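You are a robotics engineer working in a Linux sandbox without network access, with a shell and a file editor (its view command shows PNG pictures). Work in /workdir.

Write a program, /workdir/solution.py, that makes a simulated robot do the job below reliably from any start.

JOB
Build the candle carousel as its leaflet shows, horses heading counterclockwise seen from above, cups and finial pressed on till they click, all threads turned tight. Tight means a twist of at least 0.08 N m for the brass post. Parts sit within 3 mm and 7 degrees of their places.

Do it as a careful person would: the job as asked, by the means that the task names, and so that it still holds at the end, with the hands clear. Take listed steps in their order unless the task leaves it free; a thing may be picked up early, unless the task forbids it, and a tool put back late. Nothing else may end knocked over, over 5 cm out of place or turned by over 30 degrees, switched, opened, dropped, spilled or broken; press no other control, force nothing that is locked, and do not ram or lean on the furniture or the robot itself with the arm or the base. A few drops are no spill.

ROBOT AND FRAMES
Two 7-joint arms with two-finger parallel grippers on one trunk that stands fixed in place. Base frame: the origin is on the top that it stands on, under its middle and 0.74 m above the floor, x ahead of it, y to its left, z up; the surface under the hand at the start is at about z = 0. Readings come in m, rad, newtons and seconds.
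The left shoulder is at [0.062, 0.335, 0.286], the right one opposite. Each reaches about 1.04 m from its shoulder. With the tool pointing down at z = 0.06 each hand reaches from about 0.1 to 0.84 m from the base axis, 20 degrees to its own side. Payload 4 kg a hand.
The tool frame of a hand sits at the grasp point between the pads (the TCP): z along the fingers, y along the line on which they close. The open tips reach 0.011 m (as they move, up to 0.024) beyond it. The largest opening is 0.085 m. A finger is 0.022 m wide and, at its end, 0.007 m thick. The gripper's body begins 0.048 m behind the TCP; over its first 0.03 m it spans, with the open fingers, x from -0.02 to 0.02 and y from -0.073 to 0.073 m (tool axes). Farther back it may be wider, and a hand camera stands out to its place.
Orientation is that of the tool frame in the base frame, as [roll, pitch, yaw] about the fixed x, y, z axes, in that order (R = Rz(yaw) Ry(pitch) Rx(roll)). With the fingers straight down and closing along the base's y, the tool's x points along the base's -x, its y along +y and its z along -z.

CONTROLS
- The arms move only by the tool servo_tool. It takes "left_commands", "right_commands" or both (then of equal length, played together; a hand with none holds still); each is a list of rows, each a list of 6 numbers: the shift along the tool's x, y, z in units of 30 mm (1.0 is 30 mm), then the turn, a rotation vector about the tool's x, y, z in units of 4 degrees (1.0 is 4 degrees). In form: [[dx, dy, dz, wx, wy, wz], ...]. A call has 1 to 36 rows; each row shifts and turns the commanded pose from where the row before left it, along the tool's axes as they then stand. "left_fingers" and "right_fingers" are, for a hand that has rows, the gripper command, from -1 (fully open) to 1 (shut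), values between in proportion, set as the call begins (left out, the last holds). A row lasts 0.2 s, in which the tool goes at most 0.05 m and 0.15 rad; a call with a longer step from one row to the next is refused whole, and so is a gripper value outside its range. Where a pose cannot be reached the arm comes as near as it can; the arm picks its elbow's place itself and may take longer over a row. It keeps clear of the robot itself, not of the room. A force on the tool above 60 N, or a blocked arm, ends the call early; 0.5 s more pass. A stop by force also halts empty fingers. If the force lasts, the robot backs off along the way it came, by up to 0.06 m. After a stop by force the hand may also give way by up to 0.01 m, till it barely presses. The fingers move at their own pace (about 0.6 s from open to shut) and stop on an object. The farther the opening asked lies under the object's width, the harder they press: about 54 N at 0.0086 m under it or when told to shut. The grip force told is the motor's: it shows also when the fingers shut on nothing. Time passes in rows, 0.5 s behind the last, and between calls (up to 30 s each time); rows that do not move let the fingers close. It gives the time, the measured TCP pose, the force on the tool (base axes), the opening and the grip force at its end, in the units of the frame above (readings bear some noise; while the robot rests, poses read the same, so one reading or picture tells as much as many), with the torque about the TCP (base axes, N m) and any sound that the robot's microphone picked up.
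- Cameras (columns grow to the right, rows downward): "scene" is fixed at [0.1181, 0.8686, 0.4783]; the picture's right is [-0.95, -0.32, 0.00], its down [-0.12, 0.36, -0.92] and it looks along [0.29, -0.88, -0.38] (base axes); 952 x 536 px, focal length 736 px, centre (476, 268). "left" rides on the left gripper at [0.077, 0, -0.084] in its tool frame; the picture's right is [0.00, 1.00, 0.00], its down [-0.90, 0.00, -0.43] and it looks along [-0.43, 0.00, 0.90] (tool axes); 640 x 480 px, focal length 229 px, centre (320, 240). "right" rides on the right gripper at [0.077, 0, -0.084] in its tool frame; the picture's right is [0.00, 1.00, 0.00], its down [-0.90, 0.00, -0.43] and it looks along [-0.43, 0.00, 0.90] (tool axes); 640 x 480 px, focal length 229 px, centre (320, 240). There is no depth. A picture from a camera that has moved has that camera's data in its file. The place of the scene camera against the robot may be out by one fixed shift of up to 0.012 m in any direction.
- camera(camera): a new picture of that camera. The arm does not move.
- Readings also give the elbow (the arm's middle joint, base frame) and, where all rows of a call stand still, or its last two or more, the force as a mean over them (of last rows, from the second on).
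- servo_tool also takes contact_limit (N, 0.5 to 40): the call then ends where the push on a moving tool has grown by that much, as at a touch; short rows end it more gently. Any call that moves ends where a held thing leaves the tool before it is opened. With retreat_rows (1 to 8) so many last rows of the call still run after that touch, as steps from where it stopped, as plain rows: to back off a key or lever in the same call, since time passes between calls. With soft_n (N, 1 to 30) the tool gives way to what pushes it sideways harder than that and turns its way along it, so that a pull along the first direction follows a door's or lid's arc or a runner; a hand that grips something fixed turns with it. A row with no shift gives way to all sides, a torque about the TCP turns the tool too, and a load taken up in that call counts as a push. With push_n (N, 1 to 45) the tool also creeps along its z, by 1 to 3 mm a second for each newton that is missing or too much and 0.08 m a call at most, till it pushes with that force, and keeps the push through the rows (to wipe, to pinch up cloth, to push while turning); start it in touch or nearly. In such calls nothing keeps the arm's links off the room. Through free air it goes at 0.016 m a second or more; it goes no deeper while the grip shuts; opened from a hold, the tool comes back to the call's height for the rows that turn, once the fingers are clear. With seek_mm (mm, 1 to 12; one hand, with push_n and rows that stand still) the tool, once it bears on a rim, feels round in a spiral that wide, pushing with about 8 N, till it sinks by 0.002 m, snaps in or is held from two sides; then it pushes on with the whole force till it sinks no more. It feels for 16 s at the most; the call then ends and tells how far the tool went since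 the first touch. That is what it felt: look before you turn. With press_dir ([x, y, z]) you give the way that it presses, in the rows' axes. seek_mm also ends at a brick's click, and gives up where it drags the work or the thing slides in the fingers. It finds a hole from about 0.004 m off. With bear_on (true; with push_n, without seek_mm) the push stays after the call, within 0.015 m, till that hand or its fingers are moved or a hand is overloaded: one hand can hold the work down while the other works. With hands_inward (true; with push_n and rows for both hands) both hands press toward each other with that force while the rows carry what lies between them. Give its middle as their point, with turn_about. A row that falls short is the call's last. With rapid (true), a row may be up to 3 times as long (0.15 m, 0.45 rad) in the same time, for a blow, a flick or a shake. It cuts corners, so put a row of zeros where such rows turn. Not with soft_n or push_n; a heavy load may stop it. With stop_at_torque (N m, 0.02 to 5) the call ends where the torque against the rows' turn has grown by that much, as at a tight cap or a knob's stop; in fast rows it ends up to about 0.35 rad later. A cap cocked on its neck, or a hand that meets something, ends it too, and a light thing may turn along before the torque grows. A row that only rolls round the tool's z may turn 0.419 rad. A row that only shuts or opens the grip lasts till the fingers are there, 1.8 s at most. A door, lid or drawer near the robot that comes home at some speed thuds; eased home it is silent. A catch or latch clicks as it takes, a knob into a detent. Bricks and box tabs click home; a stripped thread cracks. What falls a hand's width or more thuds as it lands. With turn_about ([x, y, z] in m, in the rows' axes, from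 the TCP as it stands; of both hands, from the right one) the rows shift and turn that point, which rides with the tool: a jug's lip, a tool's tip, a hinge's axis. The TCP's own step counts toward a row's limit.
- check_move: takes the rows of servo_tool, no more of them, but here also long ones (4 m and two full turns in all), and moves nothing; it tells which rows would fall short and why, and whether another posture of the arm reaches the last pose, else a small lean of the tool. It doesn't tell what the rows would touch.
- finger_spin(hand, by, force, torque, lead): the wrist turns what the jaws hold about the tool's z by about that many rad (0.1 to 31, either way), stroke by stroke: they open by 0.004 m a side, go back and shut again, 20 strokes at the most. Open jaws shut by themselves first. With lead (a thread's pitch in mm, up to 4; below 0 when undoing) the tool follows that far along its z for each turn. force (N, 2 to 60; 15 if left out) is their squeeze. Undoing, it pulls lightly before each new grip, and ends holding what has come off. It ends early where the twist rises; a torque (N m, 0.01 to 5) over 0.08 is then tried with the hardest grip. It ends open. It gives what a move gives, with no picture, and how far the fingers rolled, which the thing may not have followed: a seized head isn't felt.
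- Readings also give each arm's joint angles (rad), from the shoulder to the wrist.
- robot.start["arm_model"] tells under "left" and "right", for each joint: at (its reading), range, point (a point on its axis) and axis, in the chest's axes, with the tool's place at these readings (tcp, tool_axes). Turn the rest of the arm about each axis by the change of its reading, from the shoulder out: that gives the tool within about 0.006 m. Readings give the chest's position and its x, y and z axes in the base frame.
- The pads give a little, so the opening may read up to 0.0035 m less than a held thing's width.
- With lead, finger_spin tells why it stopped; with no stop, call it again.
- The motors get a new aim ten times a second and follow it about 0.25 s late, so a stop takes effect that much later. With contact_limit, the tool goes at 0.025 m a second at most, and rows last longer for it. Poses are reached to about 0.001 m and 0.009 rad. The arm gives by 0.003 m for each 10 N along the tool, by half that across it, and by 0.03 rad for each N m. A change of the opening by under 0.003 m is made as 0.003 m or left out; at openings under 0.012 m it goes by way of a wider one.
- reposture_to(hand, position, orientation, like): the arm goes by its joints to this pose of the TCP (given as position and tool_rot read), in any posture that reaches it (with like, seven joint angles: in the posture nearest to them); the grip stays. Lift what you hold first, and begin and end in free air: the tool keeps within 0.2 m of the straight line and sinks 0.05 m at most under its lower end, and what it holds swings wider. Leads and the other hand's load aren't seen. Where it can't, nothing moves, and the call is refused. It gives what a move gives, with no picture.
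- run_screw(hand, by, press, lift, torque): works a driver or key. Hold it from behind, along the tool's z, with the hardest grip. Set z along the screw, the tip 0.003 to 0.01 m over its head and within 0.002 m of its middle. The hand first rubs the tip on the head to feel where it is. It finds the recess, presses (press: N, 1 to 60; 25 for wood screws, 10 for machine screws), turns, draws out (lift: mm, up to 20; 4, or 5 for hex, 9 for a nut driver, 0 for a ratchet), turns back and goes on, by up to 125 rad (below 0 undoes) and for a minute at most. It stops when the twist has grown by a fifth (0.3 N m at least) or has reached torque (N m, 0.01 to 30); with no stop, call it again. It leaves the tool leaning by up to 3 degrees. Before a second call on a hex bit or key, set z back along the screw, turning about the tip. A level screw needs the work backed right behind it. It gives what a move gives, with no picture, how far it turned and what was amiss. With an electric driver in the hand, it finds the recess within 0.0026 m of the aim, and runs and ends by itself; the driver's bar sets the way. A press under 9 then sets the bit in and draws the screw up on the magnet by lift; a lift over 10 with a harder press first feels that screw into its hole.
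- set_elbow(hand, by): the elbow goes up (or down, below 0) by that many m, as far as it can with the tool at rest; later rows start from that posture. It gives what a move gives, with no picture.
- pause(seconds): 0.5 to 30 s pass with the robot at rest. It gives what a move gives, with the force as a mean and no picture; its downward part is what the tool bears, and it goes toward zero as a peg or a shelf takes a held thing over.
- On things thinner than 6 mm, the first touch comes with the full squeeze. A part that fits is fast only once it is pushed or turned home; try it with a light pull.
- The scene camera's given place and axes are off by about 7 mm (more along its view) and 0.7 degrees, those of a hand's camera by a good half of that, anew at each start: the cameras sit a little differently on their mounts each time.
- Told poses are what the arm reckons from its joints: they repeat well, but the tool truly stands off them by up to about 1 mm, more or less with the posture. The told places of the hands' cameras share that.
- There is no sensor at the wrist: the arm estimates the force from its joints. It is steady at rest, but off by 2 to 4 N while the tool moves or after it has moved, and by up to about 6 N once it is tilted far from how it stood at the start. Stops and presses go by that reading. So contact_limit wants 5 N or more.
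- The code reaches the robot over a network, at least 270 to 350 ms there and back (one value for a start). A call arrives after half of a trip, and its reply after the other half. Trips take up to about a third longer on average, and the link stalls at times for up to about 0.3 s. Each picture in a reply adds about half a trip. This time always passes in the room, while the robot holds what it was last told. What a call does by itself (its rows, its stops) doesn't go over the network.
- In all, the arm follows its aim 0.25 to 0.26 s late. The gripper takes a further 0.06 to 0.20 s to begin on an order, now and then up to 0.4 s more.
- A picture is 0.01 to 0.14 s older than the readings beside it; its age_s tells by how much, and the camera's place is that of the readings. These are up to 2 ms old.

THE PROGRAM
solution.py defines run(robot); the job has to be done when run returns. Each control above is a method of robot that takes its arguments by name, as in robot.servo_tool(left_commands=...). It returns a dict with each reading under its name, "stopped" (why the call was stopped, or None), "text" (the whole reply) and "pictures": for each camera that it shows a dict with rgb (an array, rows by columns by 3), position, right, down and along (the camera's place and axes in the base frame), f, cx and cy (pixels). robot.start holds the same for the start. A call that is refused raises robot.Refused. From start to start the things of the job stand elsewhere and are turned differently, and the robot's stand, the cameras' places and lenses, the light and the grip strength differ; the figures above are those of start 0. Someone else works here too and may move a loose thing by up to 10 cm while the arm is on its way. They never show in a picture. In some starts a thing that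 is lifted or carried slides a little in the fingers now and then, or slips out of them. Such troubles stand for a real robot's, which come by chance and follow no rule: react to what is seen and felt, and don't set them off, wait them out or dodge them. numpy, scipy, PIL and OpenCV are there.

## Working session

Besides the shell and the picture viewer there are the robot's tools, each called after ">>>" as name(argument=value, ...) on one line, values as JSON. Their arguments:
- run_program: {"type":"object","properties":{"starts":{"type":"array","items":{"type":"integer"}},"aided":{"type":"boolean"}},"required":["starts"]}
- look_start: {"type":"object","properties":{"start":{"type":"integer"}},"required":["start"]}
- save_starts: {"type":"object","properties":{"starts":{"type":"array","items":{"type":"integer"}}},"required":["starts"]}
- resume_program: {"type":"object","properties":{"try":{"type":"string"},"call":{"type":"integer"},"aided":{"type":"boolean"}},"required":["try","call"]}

Start 0 reads:
time: 0.0
left_position: [0.3656, 0.0888, 0.3401]
left_tool_rot: [3.142, 0.0, 3.141]
left_ft_force: [0.0, 0.0, 0.0]
left_moment: [0.0, 0.0, 0.0]
left_width: 0.0851
left_grip_force: 0.1
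left_joint angles: [0.435, 0.202, -0.288, 1.532, 0.058, 1.414, 2.416]
left_elbow: [0.1381, 0.3, 0.6979]
right_position: [0.4452, -0.3121, 0.2936]
right_tool_rot: [3.142, 0.0, -3.142]
right_ft_force: [0.0, 0.0, 0.0]
right_moment: [0.0, 0.0, 0.0]
right_width: 0.0851
right_grip_force: 0.1
right_joint angles: [-0.852, 0.686, -1.58, 1.644, 0.688, 1.518, 2.37]
right_elbow: [0.223, -0.535, 0.615]
chest position: [0.0001, -0.0001, 0.2858]
chest axes: [[1.0, 0.0, 0.0], [0.0, 1.0, 0.0], [0.0, 0.0, 1.0]]
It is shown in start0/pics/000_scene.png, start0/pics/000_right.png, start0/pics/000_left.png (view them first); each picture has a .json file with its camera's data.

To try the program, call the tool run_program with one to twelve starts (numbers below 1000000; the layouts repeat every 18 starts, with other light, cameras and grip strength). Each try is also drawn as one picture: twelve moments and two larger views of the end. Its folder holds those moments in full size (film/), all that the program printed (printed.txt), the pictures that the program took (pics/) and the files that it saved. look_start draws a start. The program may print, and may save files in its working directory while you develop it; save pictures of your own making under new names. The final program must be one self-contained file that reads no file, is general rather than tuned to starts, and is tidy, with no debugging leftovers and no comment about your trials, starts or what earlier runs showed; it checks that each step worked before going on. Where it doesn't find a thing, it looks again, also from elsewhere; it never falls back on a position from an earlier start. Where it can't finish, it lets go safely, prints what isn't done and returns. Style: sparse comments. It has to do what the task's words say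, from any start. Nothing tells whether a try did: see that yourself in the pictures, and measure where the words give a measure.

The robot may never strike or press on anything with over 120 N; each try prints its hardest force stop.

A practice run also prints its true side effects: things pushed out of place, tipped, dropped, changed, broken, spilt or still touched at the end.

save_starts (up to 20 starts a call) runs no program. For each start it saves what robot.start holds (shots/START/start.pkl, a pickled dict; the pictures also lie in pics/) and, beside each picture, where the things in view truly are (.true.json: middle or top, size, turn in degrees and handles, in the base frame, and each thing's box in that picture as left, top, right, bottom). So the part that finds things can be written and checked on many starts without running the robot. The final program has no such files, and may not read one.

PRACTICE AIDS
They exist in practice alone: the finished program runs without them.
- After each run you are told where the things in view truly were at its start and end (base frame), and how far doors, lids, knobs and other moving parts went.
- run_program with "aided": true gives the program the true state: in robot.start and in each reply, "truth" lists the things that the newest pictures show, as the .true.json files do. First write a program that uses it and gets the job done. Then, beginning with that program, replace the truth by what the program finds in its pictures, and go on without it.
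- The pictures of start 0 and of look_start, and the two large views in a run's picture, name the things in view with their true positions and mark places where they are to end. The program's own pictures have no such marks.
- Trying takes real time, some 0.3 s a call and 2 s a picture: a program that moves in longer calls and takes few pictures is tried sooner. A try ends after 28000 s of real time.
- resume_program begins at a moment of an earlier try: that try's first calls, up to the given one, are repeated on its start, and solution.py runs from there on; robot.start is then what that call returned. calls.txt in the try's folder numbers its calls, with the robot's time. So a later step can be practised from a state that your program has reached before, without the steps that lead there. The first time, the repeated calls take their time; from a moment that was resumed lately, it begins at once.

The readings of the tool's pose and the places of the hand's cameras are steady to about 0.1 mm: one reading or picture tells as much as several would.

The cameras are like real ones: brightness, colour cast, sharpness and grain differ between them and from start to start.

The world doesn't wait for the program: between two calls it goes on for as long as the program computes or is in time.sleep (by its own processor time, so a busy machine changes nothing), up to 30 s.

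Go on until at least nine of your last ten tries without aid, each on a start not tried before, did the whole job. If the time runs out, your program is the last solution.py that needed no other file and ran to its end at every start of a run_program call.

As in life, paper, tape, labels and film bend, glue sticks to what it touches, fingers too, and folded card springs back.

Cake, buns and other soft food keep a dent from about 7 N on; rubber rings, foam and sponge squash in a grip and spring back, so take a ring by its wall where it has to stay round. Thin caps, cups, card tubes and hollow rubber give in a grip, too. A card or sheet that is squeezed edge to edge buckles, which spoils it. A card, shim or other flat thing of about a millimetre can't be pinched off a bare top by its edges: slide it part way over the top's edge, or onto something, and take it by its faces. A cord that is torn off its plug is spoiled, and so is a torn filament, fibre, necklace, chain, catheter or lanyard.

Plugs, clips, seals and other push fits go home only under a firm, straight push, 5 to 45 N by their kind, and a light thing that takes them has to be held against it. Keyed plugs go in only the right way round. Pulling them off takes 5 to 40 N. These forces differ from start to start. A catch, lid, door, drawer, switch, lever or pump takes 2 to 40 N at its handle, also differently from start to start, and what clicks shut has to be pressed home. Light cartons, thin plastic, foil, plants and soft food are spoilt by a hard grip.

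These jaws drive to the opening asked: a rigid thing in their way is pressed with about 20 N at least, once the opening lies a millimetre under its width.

```bash
cd /workdir; ls -laR . | head -50; cat start0/pics/*.json | head -150
```

```text
.:
total 16
drwxr-xr-x  4 agent agent 4096 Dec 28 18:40 .
drwxr-xr-x 22 root  root  4096 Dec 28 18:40 ..
drwxr-xr-x  2 agent agent 4096 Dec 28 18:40 pics
drwxr-xr-x  3 agent agent 4096 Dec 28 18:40 start0

./pics:
total 8
drwxr-xr-x 2 agent agent 4096 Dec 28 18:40 .
drwxr-xr-x 4 agent agent 4096 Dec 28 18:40 ..

./start0:
total 12
drwxr-xr-x 3 agent agent 4096 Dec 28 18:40 .
drwxr-xr-x 4 agent agent 4096 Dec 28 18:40 ..
drwxr-xr-x 2 agent agent 4096 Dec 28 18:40 pics

./start0/pics:
total 1608
drwxr-xr-x 2 agent agent   4096 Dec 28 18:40 .
drwxr-xr-x 3 agent agent   4096 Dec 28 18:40 ..
-rw-r--r-- 1 agent agent    196 Jan  1  1970 000_left.json
-rw-r--r-- 1 agent agent 488555 Jan  1  1970 000_left.png
-rw-r--r-- 1 agent agent    194 Jan  1  1970 000_right.json
-rw-r--r-- 1 agent agent 455422 Jan  1  1970 000_right.png
-rw-r--r-- 1 agent agent    199 Jan  1  1970 000_scene.json
-rw-r--r-- 1 agent agent 675839 Jan  1  1970 000_scene.png
{"position": [0.2886, 0.0892, 0.4243], "right": [-0.0005, 1.0, -0.0011], "down": [0.9028, 0.001, 0.4299], "along": [0.4299, -0.0007, -0.9028], "f": 228.6, "cx": 320.0, "cy": 240.0, "age_s": 0.025}{"position": [0.3691, -0.3122, 0.3778], "right": [0.0011, 1.0, 0.0], "down": [0.9028, -0.0009, 0.4302], "along": [0.4302, -0.0004, -0.9028], "f": 228.6, "cx": 320.0, "cy": 240.0, "age_s": 0.046}{"position": [0.1181, 0.8686, 0.4783], "right": [-0.9486, -0.3165, 0.0], "down": [-0.1213, 0.3634, -0.9237], "along": [0.2924, -0.8762, -0.3831], "f": 736.3, "cx": 476.0, "cy": 268.0, "age_s": 0.048}
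```

View /workdir/start0/pics/000_scene.png

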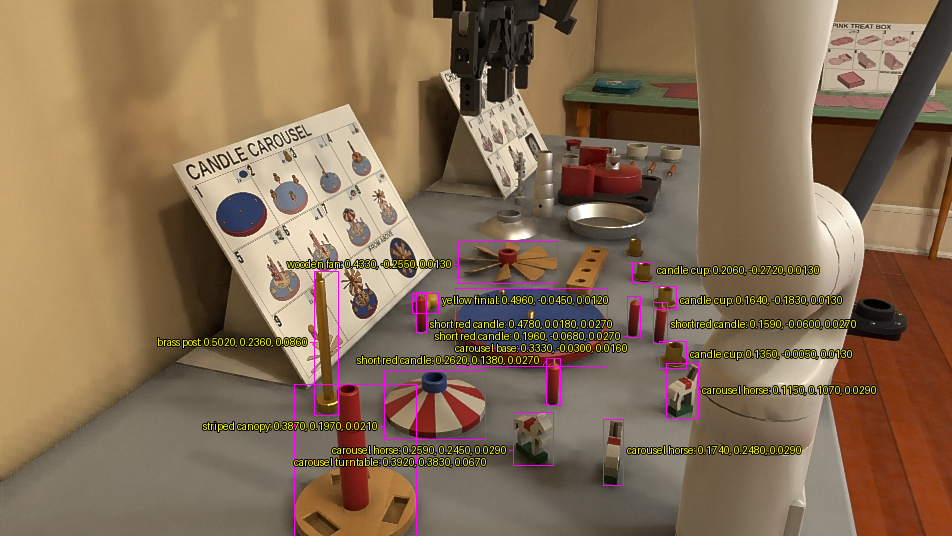

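View /workdir/start0/pics/000_right.png

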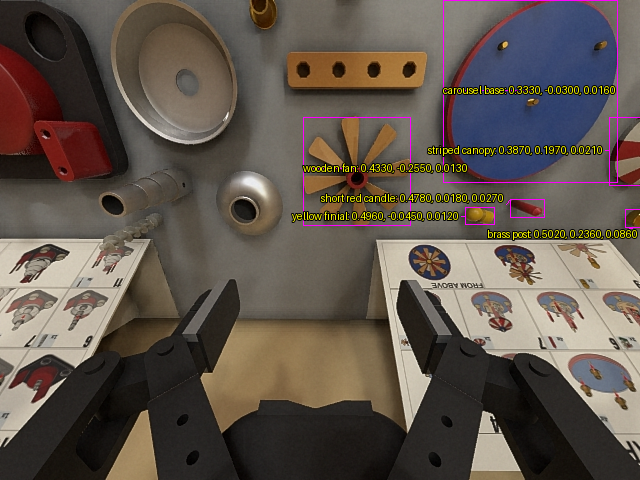

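View /workdir/start0/pics/000_left.png

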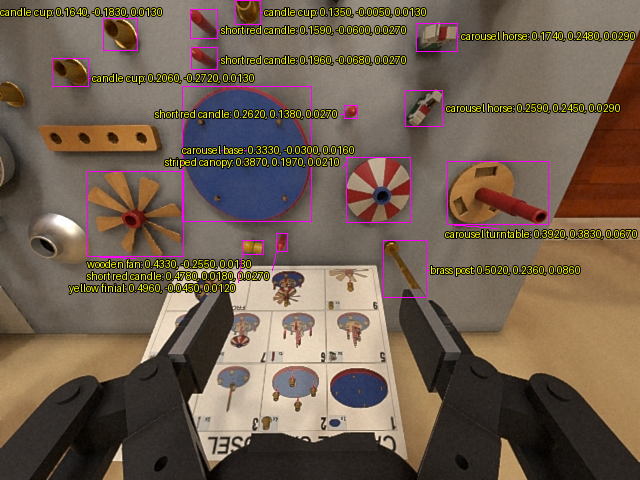

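>>> save_starts(starts=[0,1,2,3,4,5,6,7,8,9,10,11,12,13,14,15,16,17])

```text
shots/0: start.pkl, pics/000_scene.true.json, pics/000_right.true.json, pics/000_left.true.json
shots/1: start.pkl, pics/000_scene.true.json, pics/000_right.true.json, pics/000_left.true.json
shots/2: start.pkl, pics/000_scene.true.json, pics/000_right.true.json, pics/000_left.true.json
shots/3: start.pkl, pics/000_scene.true.json, pics/000_right.true.json, pics/000_left.true.json
shots/4: start.pkl, pics/000_scene.true.json, pics/000_right.true.json, pics/000_left.true.json
shots/5: start.pkl, pics/000_scene.true.json, pics/000_right.true.json, pics/000_left.true.json
shots/6: start.pkl, pics/000_scene.true.json, pics/000_right.true.json, pics/000_left.true.json
shots/7: start.pkl, pics/000_scene.true.json, pics/000_right.true.json, pics/000_left.true.json
shots/8: start.pkl, pics/000_scene.true.json, pics/000_right.true.json, pics/000_left.true.json
shots/9: start.pkl, pics/000_scene.true.json, pics/000_right.true.json, pics/000_left.true.json
shots/10: start.pkl, pics/000_scene.true.json, pics/000_right.true.json, pics/000_left.true.json
shots/11: start.pkl, pics/000_scene.true.json, pics/000_right.true.json, pics/000_left.true.json
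shots/12: start.pkl, pics/000_scene.true.json, pics/000_right.true.json, pics/000_left.true.json
shots/13: start.pkl, pics/000_scene.true.json, pics/000_right.true.json, pics/000_left.true.json
shots/14: start.pkl, pics/000_scene.true.json, pics/000_right.true.json, pics/000_left.true.json
shots/15: start.pkl, pics/000_scene.true.json, pics/000_right.true.json, pics/000_left.true.json
shots/16: start.pkl, pics/000_scene.true.json, pics/000_right.true.json, pics/000_left.true.json
shots/17: start.pkl, pics/000_scene.true.json, pics/000_right.true.json, pics/000_left.true.json
```

```bash
nproc; free -g; python3 -c "import cv2, scipy, numpy; print(cv2.__version__, scipy.__version__, numpy.__version__)"; python3 --version; pip list 2>/dev/null
```

```text
2
               total        used        free      shared  buff/cache   available
Mem:               3           0           3           0           0           3
Swap:              0           0           0
4.12.0 1.16.1 2.3.5
Python 3.13.15
```

```bash
cd /workdir; ls shots/0 shots/0/pics; cat shots/0/pics/000_scene.true.json; echo; python3 -c "
import pickle
d=pickle.load(open('shots/0/start.pkl','rb'))
for k,v in d.items():
    if k=='pictures':
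        for c,p in v.items(): print(c,{a:(b.shape if hasattr(b,'shape') and len(b.shape)==3 else b) for a,b in p.items()})
    else: print(k,repr(v))
"
```

```text
shots/0:
pics
start.pkl

shots/0/pics:
000_left.json
000_left.png
000_left.true.json
000_right.json
000_right.png
000_right.true.json
000_scene.json
000_scene.png
000_scene.true.json
{"time_s": 0.0, "things": [{"name": "carousel base", "centre": [0.333, -0.03, 0.016], "size": [0.212, 0.212, 0.032], "yaw": -90.0, "tilt": 0, "foot_top_z": [0.0, 0.032], "box": [455, 288, 607, 366]}, {"name": "carousel turntable", "centre": [0.392, 0.383, 0.067], "size": [0.112, 0.112, 0.134], "yaw": -85.0, "tilt": 0, "foot_top_z": [0.0, 0.134], "box": [294, 384, 416, 536]}, {"name": "carousel horse", "centre": [0.115, 0.107, 0.029], "size": [0.046, 0.014, 0.057], "yaw": -131.0, "tilt": 0, "foot_top_z": [0.0, 0.057], "box": [666, 363, 698, 418]}, {"name": "carousel horse", "centre": [0.259, 0.245, 0.029], "size": [0.046, 0.014, 0.057], "yaw": 148.0, "tilt": 0, "foot_top_z": [0.0, 0.057], "box": [513, 412, 553, 465]}, {"name": "carousel horse", "centre": [0.174, 0.248, 0.029], "size": [0.046, 0.014, 0.057], "yaw": -86.0, "tilt": 0, "foot_top_z": [0.0, 0.057], "box": [603, 419, 623, 485]}, {"name": "striped canopy", "centre": [0.387, 0.197, 0.021], "size": [0.116, 0.116, 0.042], "yaw": 53.0, "tilt": 0, "foot_top_z": [0.0, 0.042], "box": [384, 371, 485, 439]}, {"name": "wooden fan", "centre": [0.433, -0.255, 0.013], "size": [0.168, 0.168, 0.026], "yaw": -80.0, "tilt": 0, "foot_top_z": [0.0, 0.026], "box": [458, 241, 557, 283]}, {"name": "short red candle", "centre": [0.262, 0.138, 0.027], "size": [0.014, 0.014, 0.053], "yaw": 148.0, "tilt": 0, "foot_top_z": [0.0, 0.053], "box": [546, 358, 560, 405]}, {"name": "short red candle", "centre":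 [0.478, 0.018, 0.027], "size": [0.014, 0.014, 0.053], "yaw": -32.0, "tilt": 0, "foot_top_z": [0.0, 0.053], "box": [416, 292, 426, 332]}, {"name": "short red candle", "centre": [0.196, -0.068, 0.027], "size": [0.014, 0.014, 0.053], "yaw": -175.0, "tilt": 0, "foot_top_z": [0.0, 0.053], "box": [627, 296, 640, 337]}, {"name": "short red candle", "centre": [0.159, -0.06, 0.027], "size": [0.014, 0.014, 0.053], "yaw": 72.0, "tilt": 0, "foot_top_z": [0.0, 0.053], "box": [653, 302, 667, 343]}, {"name": "brass post", "centre": [0.502, 0.236, 0.086], "size": [0.029, 0.029, 0.172], "yaw": 25.0, "tilt": 0, "foot_top_z": [0.0, 0.172], "box": [314, 271, 338, 415]}, {"name": "yellow finial", "centre": [0.496, -0.045, 0.012], "size": [0.024, 0.024, 0.04], "yaw": 75.0, "tilt": 88, "foot_top_z": [-0.001, 0.025], "box": [412, 293, 438, 313]}, {"name": "candle cup", "centre": [0.135, -0.005, 0.013], "size": [0.034, 0.034, 0.026], "yaw": 162.0, "tilt": 0, "foot_top_z": [0.0, 0.026], "box": [659, 341, 686, 368]}, {"name": "candle cup", "centre": [0.164, -0.183, 0.013], "size": [0.034, 0.034, 0.026], "yaw": -58.0, "tilt": 0, "foot_top_z": [0.0, 0.026], "box": [653, 286, 676, 309]}, {"name": "candle cup", "centre": [0.206, -0.272, 0.013], "size": [0.034, 0.034, 0.026], "yaw": -134.0, "tilt": 0, "foot_top_z": [0.0, 0.026], "box": [632, 262, 653, 283]}]}
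stopped None
text 'time: 0.0\nleft_position: [0.3656, 0.0888, 0.3401]\nleft_tool_rot: [3.142, 0.0, 3.141]\nleft_ft_force: [0.0, 0.0, 0.0]\nleft_moment: [0.0, 0.0, 0.0]\nleft_width: 0.0851\nleft_grip_force: 0.1\nleft_joint angles: [0.435, 0.202, -0.288, 1.532, 0.058, 1.414, 2.416]\nleft_elbow: [0.1381, 0.3, 0.6979]\nright_position: [0.4452, -0.3121, 0.2936]\nright_tool_rot: [3.142, 0.0, -3.142]\nright_ft_force: [0.0, 0.0, 0.0]\nright_moment: [0.0, 0.0, 0.0]\nright_width: 0.0851\nright_grip_force: 0.1\nright_joint angles: [-0.852, 0.686, -1.58, 1.644, 0.688, 1.518, 2.37]\nright_elbow: [0.223, -0.535, 0.615]\nchest position: [0.0001, -0.0001, 0.2858]\nchest axes: [[1.0, 0.0, 0.0], [0.0, 1.0, 0.0], [0.0, 0.0, 1.0]]'
time 0.0
left_position [0.3656, 0.0888, 0.3401]
left_tool_rot [3.142, 0.0, 3.141]
left_ft_force [0.0, 0.0, 0.0]
left_moment [0.0, 0.0, 0.0]
left_width 0.0851
left_grip_force 0.1
left_joint angles [0.435, 0.202, -0.288, 1.532, 0.058, 1.414, 2.416]
left_elbow [0.1381, 0.3, 0.6979]
right_position [0.4452, -0.3121, 0.2936]
right_tool_rot [3.142, 0.0, -3.142]
right_ft_force [0.0, 0.0, 0.0]
right_moment [0.0, 0.0, 0.0]
right_width 0.0851
right_grip_force 0.1
right_joint angles [-0.852, 0.686, -1.58, 1.644, 0.688, 1.518, 2.37]
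right_elbow [0.223, -0.535, 0.615]
chest position [0.0001, -0.0001, 0.2858]
chest axes [[1.0, 0.0, 0.0], [0.0, 1.0, 0.0], [0.0, 0.0, 1.0]]
scene {'position': array([0.1181, 0.8686, 0.4783]), 'right': array([-0.9486, -0.3165,  0.    ]), 'down': array([-0.1213,  0.3634, -0.9237]), 'along': array([ 0.2924, -0.8762, -0.3831]), 'f': 736.3, 'cx': 476.0, 'cy': 268.0, 'age_s': 0.048, 'rgb': (536, 952, 3)}
right {'position': array([ 0.3691, -0.3122,  0.3778]), 'right': array([0.0011, 1.    , 0.    ]), 'down': array([ 9.028e-01, -9.000e-04,  4.302e-01]), 'along': array([ 4.302e-01, -4.000e-04, -9.028e-01]), 'f': 228.6, 'cx': 320.0, 'cy': 240.0, 'age_s': 0.046, 'rgb': (480, 640, 3)}
left {'position': array([0.2886, 0.0892, 0.4243]), 'right': array([-5.0e-04,  1.0e+00, -1.1e-03]), 'down': array([0.9028, 0.001 , 0.4299]), 'along': array([ 4.299e-01, -7.000e-04, -9.028e-01]), 'f': 228.6, 'cx': 320.0, 'cy': 240.0, 'age_s': 0.025, 'rgb': (480, 640, 3)}
arm_model {'left': {'at': [0.43406, 0.20298, -0.2885, 1.53292, 0.05794, 1.41354, 2.41536], 'range': [[-3.05433, 3.05433], [-2.19911, 2.19911], [-3.05433, 3.05433], [0.03491, 2.53073], [-3.05433, 3.05433], [-2.04204, 2.04204], [-3.05433, 3.05433]], 'point': [[0.06, 0.33, -0.1283], [0.0623, 0.3349, 0.0], [0.1034, 0.3228, 0.2061], [0.1377, 0.3002, 0.4125], [0.2875, 0.1587, 0.3804], [0.3656, 0.0891, 0.3638], [0.3656, 0.0889, 0.1964]], 'axis': [[0.0, 0.0, -1.0], [0.4205, 0.9073, 0.0], [0.1829, -0.0848, 0.9795], [0.656, 0.7526, -0.0574], [0.7387, -0.6557, -0.1561], [0.6638, 0.7479, -0.0001], [0.0004, -0.0005, -1.0]], 'slides': [False, False, False, False, False, False, False], 'tcp': [0.3656, 0.0889, 0.0543], 'tool_axes': [[-1.0, -0.0003, -0.0004], [-0.0003, 1.0, -0.0005], [0.0004, -0.0005, -1.0]]}, 'right': {'at': [-0.85242, 0.68644, -1.57865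, 1.64427, 0.68766, 1.51809, 2.36963], 'range': [[-3.05433, 3.05433], [-2.19911, 2.19911], [-3.05433, 3.05433], [0.03491, 2.53073], [-3.05433, 3.05433], [-2.04204, 2.04204], [-3.05433, 3.05433]], 'point': [[0.06, -0.33, -0.1283], [0.056, -0.3335, 0.0], [0.1389, -0.4381, 0.1628], [0.2234, -0.5348, 0.3296], [0.3694, -0.3861, 0.3228], [0.4451, -0.3122, 0.3173], [0.4451, -0.312, 0.1499]], 'axis': [[0.0, 0.0, 1.0], [0.7529, 0.6581, 0.0], [-0.4171, 0.4771, -0.7736], [-0.5151, 0.5772, 0.6337], [-0.7162, -0.696, 0.0518], [-0.6969, 0.7172, -0.0002], [-0.0008, -0.0005, 1.0]], 'slides': [False, False, False, False, False, False, False], 'tcp': [0.4452, -0.3119, 0.0078], 'tool_axes': [[-1.0, 0.0009, -0.0008], [0.0009, 1.0, 0.0005], [0.0008, 0.0005, -1.0]]}}
```

```bash
cd /workdir; mkdir -p v; cat > montage.py <<'E'
import cv2, numpy as np, sys
def mont(files,out,cols,scale=1.0):
    ims=[cv2.imread(f) for f in files]
    ims=[cv2.resize(i,None,fx=scale,fy=scale,interpolation=cv2.INTER_AREA if scale<1 else cv2.INTER_CUBIC) for i in ims]
    h=max(i.shape[0] for i in ims); w=max(i.shape[1] for i in ims)
    rows=(len(ims)+cols-1)//cols
    M=np.zeros((rows*h,cols*w,3),np.uint8)
    for k,i in enumerate(ims):
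        r,c=divmod(k,cols); M[r*h:r*h+i.shape[0],c*w:c*w+i.shape[1]]=i
    cv2.imwrite(out,M)
if __name__=='__main__':
    mont(sys.argv[4:],sys.argv[1],int(sys.argv[2]),float(sys.argv[3]))
E
python3 montage.py v/a.png 2 1 shots/{0,1,2,3,4,5}/pics/000_scene.png
python3 - <<'E'
import json,glob
for s in range(18):
    seen={}
    for c in ['scene','left','right']:
        for t in json.load(open(f'shots/{s}/pics/000_{c}.true.json'))['things']:
            seen[(t['name'],tuple(t['centre']))]=t
    print('--',s)
    if s<4:
      for k,t in sorted(seen.items()):
        print(t['name'],t['centre'],t['size'],t['yaw'],t['tilt'],{a:b for a,b in t.items() if a not in('name','centre','size','yaw','tilt','box','foot_top_z')})
    else:
        from collections import Counter
        print(dict(Counter((t['name'],tuple(t['size']),t['tilt']) for t in seen.values())))
E
```

```text
-- 0
brass post [0.502, 0.236, 0.086] [0.029, 0.029, 0.172] 25.0 0 {}
candle cup [0.135, -0.005, 0.013] [0.034, 0.034, 0.026] 162.0 0 {}
candle cup [0.164, -0.183, 0.013] [0.034, 0.034, 0.026] -58.0 0 {}
candle cup [0.206, -0.272, 0.013] [0.034, 0.034, 0.026] -134.0 0 {}
carousel base [0.333, -0.03, 0.016] [0.212, 0.212, 0.032] -90.0 0 {}
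carousel horse [0.115, 0.107, 0.029] [0.046, 0.014, 0.057] -131.0 0 {}
carousel horse [0.174, 0.248, 0.029] [0.046, 0.014, 0.057] -86.0 0 {}
carousel horse [0.259, 0.245, 0.029] [0.046, 0.014, 0.057] 148.0 0 {}
carousel turntable [0.392, 0.383, 0.067] [0.112, 0.112, 0.134] -85.0 0 {}
short red candle [0.159, -0.06, 0.027] [0.014, 0.014, 0.053] 72.0 0 {}
short red candle [0.196, -0.068, 0.027] [0.014, 0.014, 0.053] -175.0 0 {}
short red candle [0.262, 0.138, 0.027] [0.014, 0.014, 0.053] 148.0 0 {}
short red candle [0.478, 0.018, 0.027] [0.014, 0.014, 0.053] -32.0 0 {}
striped canopy [0.387, 0.197, 0.021] [0.116, 0.116, 0.042] 53.0 0 {}
wooden fan [0.433, -0.255, 0.013] [0.168, 0.168, 0.026] -80.0 0 {}
yellow finial [0.496, -0.045, 0.012] [0.024, 0.024, 0.04] 75.0 88 {}
-- 1
brass post [0.426, 0.502, 0.086] [0.029, 0.029, 0.172] -1.0 0 {}
candle block [0.296, -0.065, 0.008] [0.18, 0.038, 0.016] -90.0 0 {}
candle cup [0.099, -0.186, 0.013] [0.034, 0.034, 0.026] 174.0 0 {}
candle cup [0.102, -0.078, 0.013] [0.034, 0.034, 0.026] -82.0 0 {}
candle cup [0.236, 0.023, 0.013] [0.034, 0.034, 0.026] 121.0 0 {}
carousel base [0.333, 0.17, 0.016] [0.212, 0.212, 0.032] -90.0 0 {}
carousel horse [0.085, 0.25, 0.029] [0.046, 0.014, 0.057] 172.0 0 {}
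carousel horse [0.225, 0.528, 0.029] [0.046, 0.014, 0.057] -10.0 0 {}
carousel horse [0.309, 0.603, 0.029] [0.046, 0.014, 0.057] 155.0 0 {}
carousel turntable [0.31, 0.395, 0.067] [0.112, 0.112, 0.134] -77.0 0 {}
short red candle [0.177, -0.124, 0.027] [0.014, 0.014, 0.053] -155.0 0 {}
short red candle [0.181, 0.002, 0.027] [0.014, 0.014, 0.053] 85.0 0 {}
short red candle [0.212, -0.079, 0.027] [0.014, 0.014, 0.053] -65.0 0 {}
striped canopy [0.459, 0.388, 0.021] [0.116, 0.116, 0.042] -98.0 0 {}
wooden fan [0.433, -0.055, 0.013] [0.168, 0.168, 0.026] -80.0 0 {}
yellow finial [0.491, 0.283, 0.012] [0.024, 0.024, 0.04] 38.0 88 {}
-- 2
brass post [0.53, 0.394, 0.086] [0.029, 0.029, 0.172] 17.0 0 {}
candle cup [0.069, -0.184, 0.013] [0.034, 0.034, 0.026] 152.0 0 {}
candle cup [0.102, 0.052, 0.013] [0.034, 0.034, 0.026] -37.0 0 {}
candle cup [0.135, -0.147, 0.013] [0.034, 0.034, 0.026] -106.0 0 {}
candle cup [0.218, -0.13, 0.013] [0.034, 0.034, 0.026] -11.0 0 {}
carousel base [0.333, 0.07, 0.016] [0.212, 0.212, 0.032] -90.0 0 {}
carousel horse [0.116, 0.247, 0.029] [0.046, 0.014, 0.057] 75.0 0 {}
carousel horse [0.185, 0.218, 0.029] [0.046, 0.014, 0.057] -170.0 0 {}
carousel horse [0.306, 0.46, 0.029] [0.046, 0.014, 0.057] -118.0 0 {}
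carousel turntable [0.309, 0.297, 0.067] [0.112, 0.112, 0.134] 74.0 0 {}
short red candle [0.19, 0.003, 0.027] [0.014, 0.014, 0.053] -160.0 0 {}
short red candle [0.194, -0.065, 0.027] [0.014, 0.014, 0.053] 177.0 0 {}
short red candle [0.204, -0.285, 0.027] [0.014, 0.014, 0.053] -155.0 0 {}
striped canopy [0.483, 0.25, 0.021] [0.116, 0.116, 0.042] -90.0 0 {}
wooden fan [0.433, -0.155, 0.013] [0.168, 0.168, 0.026] -80.0 0 {}
yellow finial [0.492, 0.141, 0.012] [0.024, 0.024, 0.04] -76.0 88 {}
-- 3
brass post [0.449, 0.365, 0.086] [0.029, 0.029, 0.172] 0.0 0 {}
candle cup [0.122, -0.194, 0.013] [0.034, 0.034, 0.026] -79.0 0 {}
candle cup [0.129, 0.083, 0.013] [0.034, 0.034, 0.026] 35.0 0 {}
candle cup [0.482, 0.004, 0.013] [0.034, 0.034, 0.026] 177.0 0 {}
carousel base [0.333, 0.07, 0.016] [0.212, 0.212, 0.032] -90.0 0 {}
carousel horse [0.251, 0.449, 0.029] [0.046, 0.014, 0.057] -75.0 0 {}
carousel horse [0.357, 0.415, 0.029] [0.046, 0.014, 0.057] 130.0 0 {}
carousel horse [0.505, 0.389, 0.029] [0.046, 0.014, 0.057] -43.0 0 {}
carousel turntable [0.313, 0.304, 0.067] [0.112, 0.112, 0.134] 85.0 0 {}
short red candle [0.072, -0.134, 0.027] [0.014, 0.014, 0.053] 46.0 0 {}
short red candle [0.089, 0.007, 0.027] [0.014, 0.014, 0.053] -168.0 0 {}
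short red candle [0.198, -0.059, 0.027] [0.014, 0.014, 0.053] 14.0 0 {}
short red candle [0.23, -0.101, 0.027] [0.014, 0.014, 0.053] -21.0 0 {}
striped canopy [0.451, 0.267, 0.021] [0.116, 0.116, 0.042] 1.0 0 {}
wooden fan [0.433, -0.155, 0.013] [0.168, 0.168, 0.026] -80.0 0 {}
yellow finial [0.486, 0.134, 0.012] [0.024, 0.024, 0.04] -28.0 88 {}
-- 4
{('carousel base', (0.212, 0.212, 0.032), 0): 1, ('carousel turntable', (0.112, 0.112, 0.134), 0): 1, ('carousel horse', (0.046, 0.014, 0.057), 0): 3, ('striped canopy', (0.116, 0.116, 0.042), 0): 1, ('wooden fan', (0.168, 0.168, 0.026), 0): 1, ('short red candle', (0.014, 0.014, 0.053), 0): 4, ('brass post', (0.029, 0.029, 0.172), 0): 1, ('yellow finial', (0.024, 0.024, 0.04), 88): 1, ('candle cup', (0.034, 0.034, 0.026), 0): 3}
-- 5
{('carousel base', (0.212, 0.212, 0.032), 0): 1, ('carousel turntable', (0.112, 0.112, 0.134), 0): 1, ('carousel horse', (0.046, 0.014, 0.057), 0): 2, ('striped canopy', (0.116, 0.116, 0.042), 0): 1, ('wooden fan', (0.168, 0.168, 0.026), 0): 1, ('short red candle', (0.014, 0.014, 0.053), 0): 3, ('brass post', (0.029, 0.029, 0.172), 0): 1, ('yellow finial', (0.024, 0.024, 0.04), 88): 1, ('candle cup', (0.034, 0.034, 0.026), 0): 3, ('carousel leaflet', (0.42, 0.193, 0.265), 0): 1, ('steel tower', (0.046, 0.046, 0.132), 0): 1}
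-- 6
{('carousel base', (0.212, 0.212, 0.032), 0): 1, ('carousel turntable', (0.112, 0.112, 0.134), 0): 1, ('carousel horse', (0.046, 0.014, 0.057), 0): 2, ('striped canopy', (0.116, 0.116, 0.042), 0): 1, ('wooden fan', (0.168, 0.168, 0.026), 0): 1, ('short red candle', (0.014, 0.014, 0.053), 0): 4, ('brass post', (0.029, 0.029, 0.172), 0): 1, ('yellow finial', (0.024, 0.024, 0.04), 88): 1, ('candle cup', (0.034, 0.034, 0.026), 0): 3, ('large tier', (0.114, 0.114, 0.034), 0): 1}
-- 7
{('carousel base', (0.212, 0.212, 0.032), 0): 1, ('carousel turntable', (0.112, 0.112, 0.134), 0): 1, ('carousel horse', (0.046, 0.014, 0.057), 0): 3, ('striped canopy', (0.116, 0.116, 0.042), 0): 1, ('wooden fan', (0.168, 0.168, 0.026), 0): 1, ('short red candle', (0.014, 0.014, 0.053), 0): 4, ('brass post', (0.029, 0.029, 0.172), 0): 1, ('yellow finial', (0.024, 0.024, 0.04), 88): 1, ('candle cup', (0.034, 0.034, 0.026), 0): 3}
-- 8
{('carousel base', (0.212, 0.212, 0.032), 0): 1, ('carousel turntable', (0.112, 0.112, 0.134), 0): 1, ('carousel horse', (0.046, 0.014, 0.057), 0): 3, ('striped canopy', (0.116, 0.116, 0.042), 0): 1, ('wooden fan', (0.168, 0.168, 0.026), 0): 1, ('short red candle', (0.014, 0.014, 0.053), 0): 4, ('brass post', (0.029, 0.029, 0.172), 0): 1, ('yellow finial', (0.024, 0.024, 0.04), 88): 1, ('candle cup', (0.034, 0.034, 0.026), 0): 3}
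-- 9
{('carousel base', (0.212, 0.212, 0.032), 0): 1, ('carousel turntable', (0.112, 0.112, 0.134), 0): 1, ('carousel horse', (0.046, 0.014, 0.057), 0): 3, ('striped canopy', (0.116, 0.116, 0.042), 0): 1, ('wooden fan', (0.168, 0.168, 0.026), 0): 1, ('short red candle', (0.014, 0.014, 0.053), 0): 4, ('brass post', (0.029, 0.029, 0.172), 0): 1, ('yellow finial', (0.024, 0.024, 0.04), 88): 1, ('candle cup', (0.034, 0.034, 0.026), 0): 3}
-- 10
{('carousel base', (0.212, 0.212, 0.032), 0): 1, ('carousel turntable', (0.112, 0.112, 0.134), 0): 1, ('carousel horse', (0.046, 0.014, 0.057), 0): 3, ('striped canopy', (0.116, 0.116, 0.042), 0): 1, ('wooden fan', (0.168, 0.168, 0.026), 0): 1, ('short red candle', (0.014, 0.014, 0.053), 0): 4, ('brass post', (0.029, 0.029, 0.172), 0): 1, ('yellow finial', (0.024, 0.024, 0.04), 88): 1, ('candle cup', (0.034, 0.034, 0.026), 0): 3}
-- 11
{('carousel base', (0.212, 0.212, 0.032), 0): 1, ('carousel turntable', (0.112, 0.112, 0.134), 0): 1, ('carousel horse', (0.046, 0.014, 0.057), 0): 3, ('striped canopy', (0.116, 0.116, 0.042), 0): 1, ('wooden fan', (0.168, 0.168, 0.026), 0): 1, ('short red candle', (0.014, 0.014, 0.053), 0): 4, ('brass post', (0.029, 0.029, 0.172), 0): 1, ('yellow finial', (0.024, 0.024, 0.04), 88): 1, ('candle cup', (0.034, 0.034, 0.026), 0): 2, ('carousel leaflet', (0.42, 0.193, 0.265), 0): 1}
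-- 12
{('carousel base', (0.212, 0.212, 0.032), 0): 1, ('carousel turntable', (0.112, 0.112, 0.134), 0): 1, ('carousel horse', (0.046, 0.014, 0.057), 0): 3, ('striped canopy', (0.116, 0.116, 0.042), 0): 1, ('wooden fan', (0.168, 0.168, 0.026), 0): 1, ('short red candle', (0.014, 0.014, 0.053), 0): 4, ('brass post', (0.029, 0.029, 0.172), 0): 1, ('yellow finial', (0.024, 0.024, 0.04), 88): 1, ('candle cup', (0.034, 0.034, 0.026), 0): 3}
-- 13
{('carousel base', (0.212, 0.212, 0.032), 0): 1, ('carousel turntable', (0.112, 0.112, 0.134), 0): 1, ('carousel horse', (0.046, 0.014, 0.057), 0): 2, ('striped canopy', (0.116, 0.116, 0.042), 0): 1, ('wooden fan', (0.168, 0.168, 0.026), 0): 1, ('short red candle', (0.014, 0.014, 0.053), 0): 4, ('brass post', (0.029, 0.029, 0.172), 0): 1, ('yellow finial', (0.024, 0.024, 0.04), 88): 1, ('candle cup', (0.034, 0.034, 0.026), 0): 3, ('candle block', (0.18, 0.038, 0.016), 0): 1}
-- 14
{('carousel base', (0.212, 0.212, 0.032), 0): 1, ('carousel turntable', (0.112, 0.112, 0.134), 0): 1, ('carousel horse', (0.046, 0.014, 0.057), 0): 3, ('striped canopy', (0.116, 0.116, 0.042), 0): 1, ('wooden fan', (0.168, 0.168, 0.026), 0): 1, ('short red candle', (0.014, 0.014, 0.053), 0): 4, ('brass post', (0.029, 0.029, 0.172), 0): 1, ('yellow finial', (0.024, 0.024, 0.04), 88): 1, ('candle cup', (0.034, 0.034, 0.026), 0): 3}
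-- 15
{('carousel base', (0.212, 0.212, 0.032), 0): 1, ('carousel turntable', (0.112, 0.112, 0.134), 0): 1, ('carousel horse', (0.046, 0.014, 0.057), 0): 2, ('striped canopy', (0.116, 0.116, 0.042), 0): 1, ('wooden fan', (0.168, 0.168, 0.026), 0): 1, ('short red candle', (0.014, 0.014, 0.053), 0): 4, ('brass post', (0.029, 0.029, 0.172), 0): 1, ('yellow finial', (0.024, 0.024, 0.04), 88): 1, ('candle cup', (0.034, 0.034, 0.026), 0): 3, ('candle block', (0.18, 0.038, 0.016), 0): 1}
-- 16
{('carousel base', (0.212, 0.212, 0.032), 0): 1, ('carousel turntable', (0.112, 0.112, 0.134), 0): 1, ('carousel horse', (0.046, 0.014, 0.057), 0): 3, ('striped canopy', (0.116, 0.116, 0.042), 0): 1, ('wooden fan', (0.168, 0.168, 0.026), 0): 1, ('short red candle', (0.014, 0.014, 0.053), 0): 4, ('brass post', (0.029, 0.029, 0.172), 0): 1, ('yellow finial', (0.024, 0.024, 0.04), 0): 1, ('candle cup', (0.034, 0.034, 0.026), 0): 2, ('carousel leaflet', (0.42, 0.193, 0.265), 0): 1}
-- 17
{('carousel base', (0.212, 0.212, 0.032), 0): 1, ('carousel turntable', (0.112, 0.112, 0.134), 0): 1, ('carousel horse', (0.046, 0.014, 0.057), 0): 3, ('striped canopy', (0.116, 0.116, 0.042), 0): 1, ('wooden fan', (0.168, 0.168, 0.026), 0): 1, ('short red candle', (0.014, 0.014, 0.053), 0): 3, ('brass post', (0.029, 0.029, 0.172), 0): 1, ('yellow finial', (0.024, 0.024, 0.04), 88): 1, ('candle cup', (0.034, 0.034, 0.026), 0): 4}
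```

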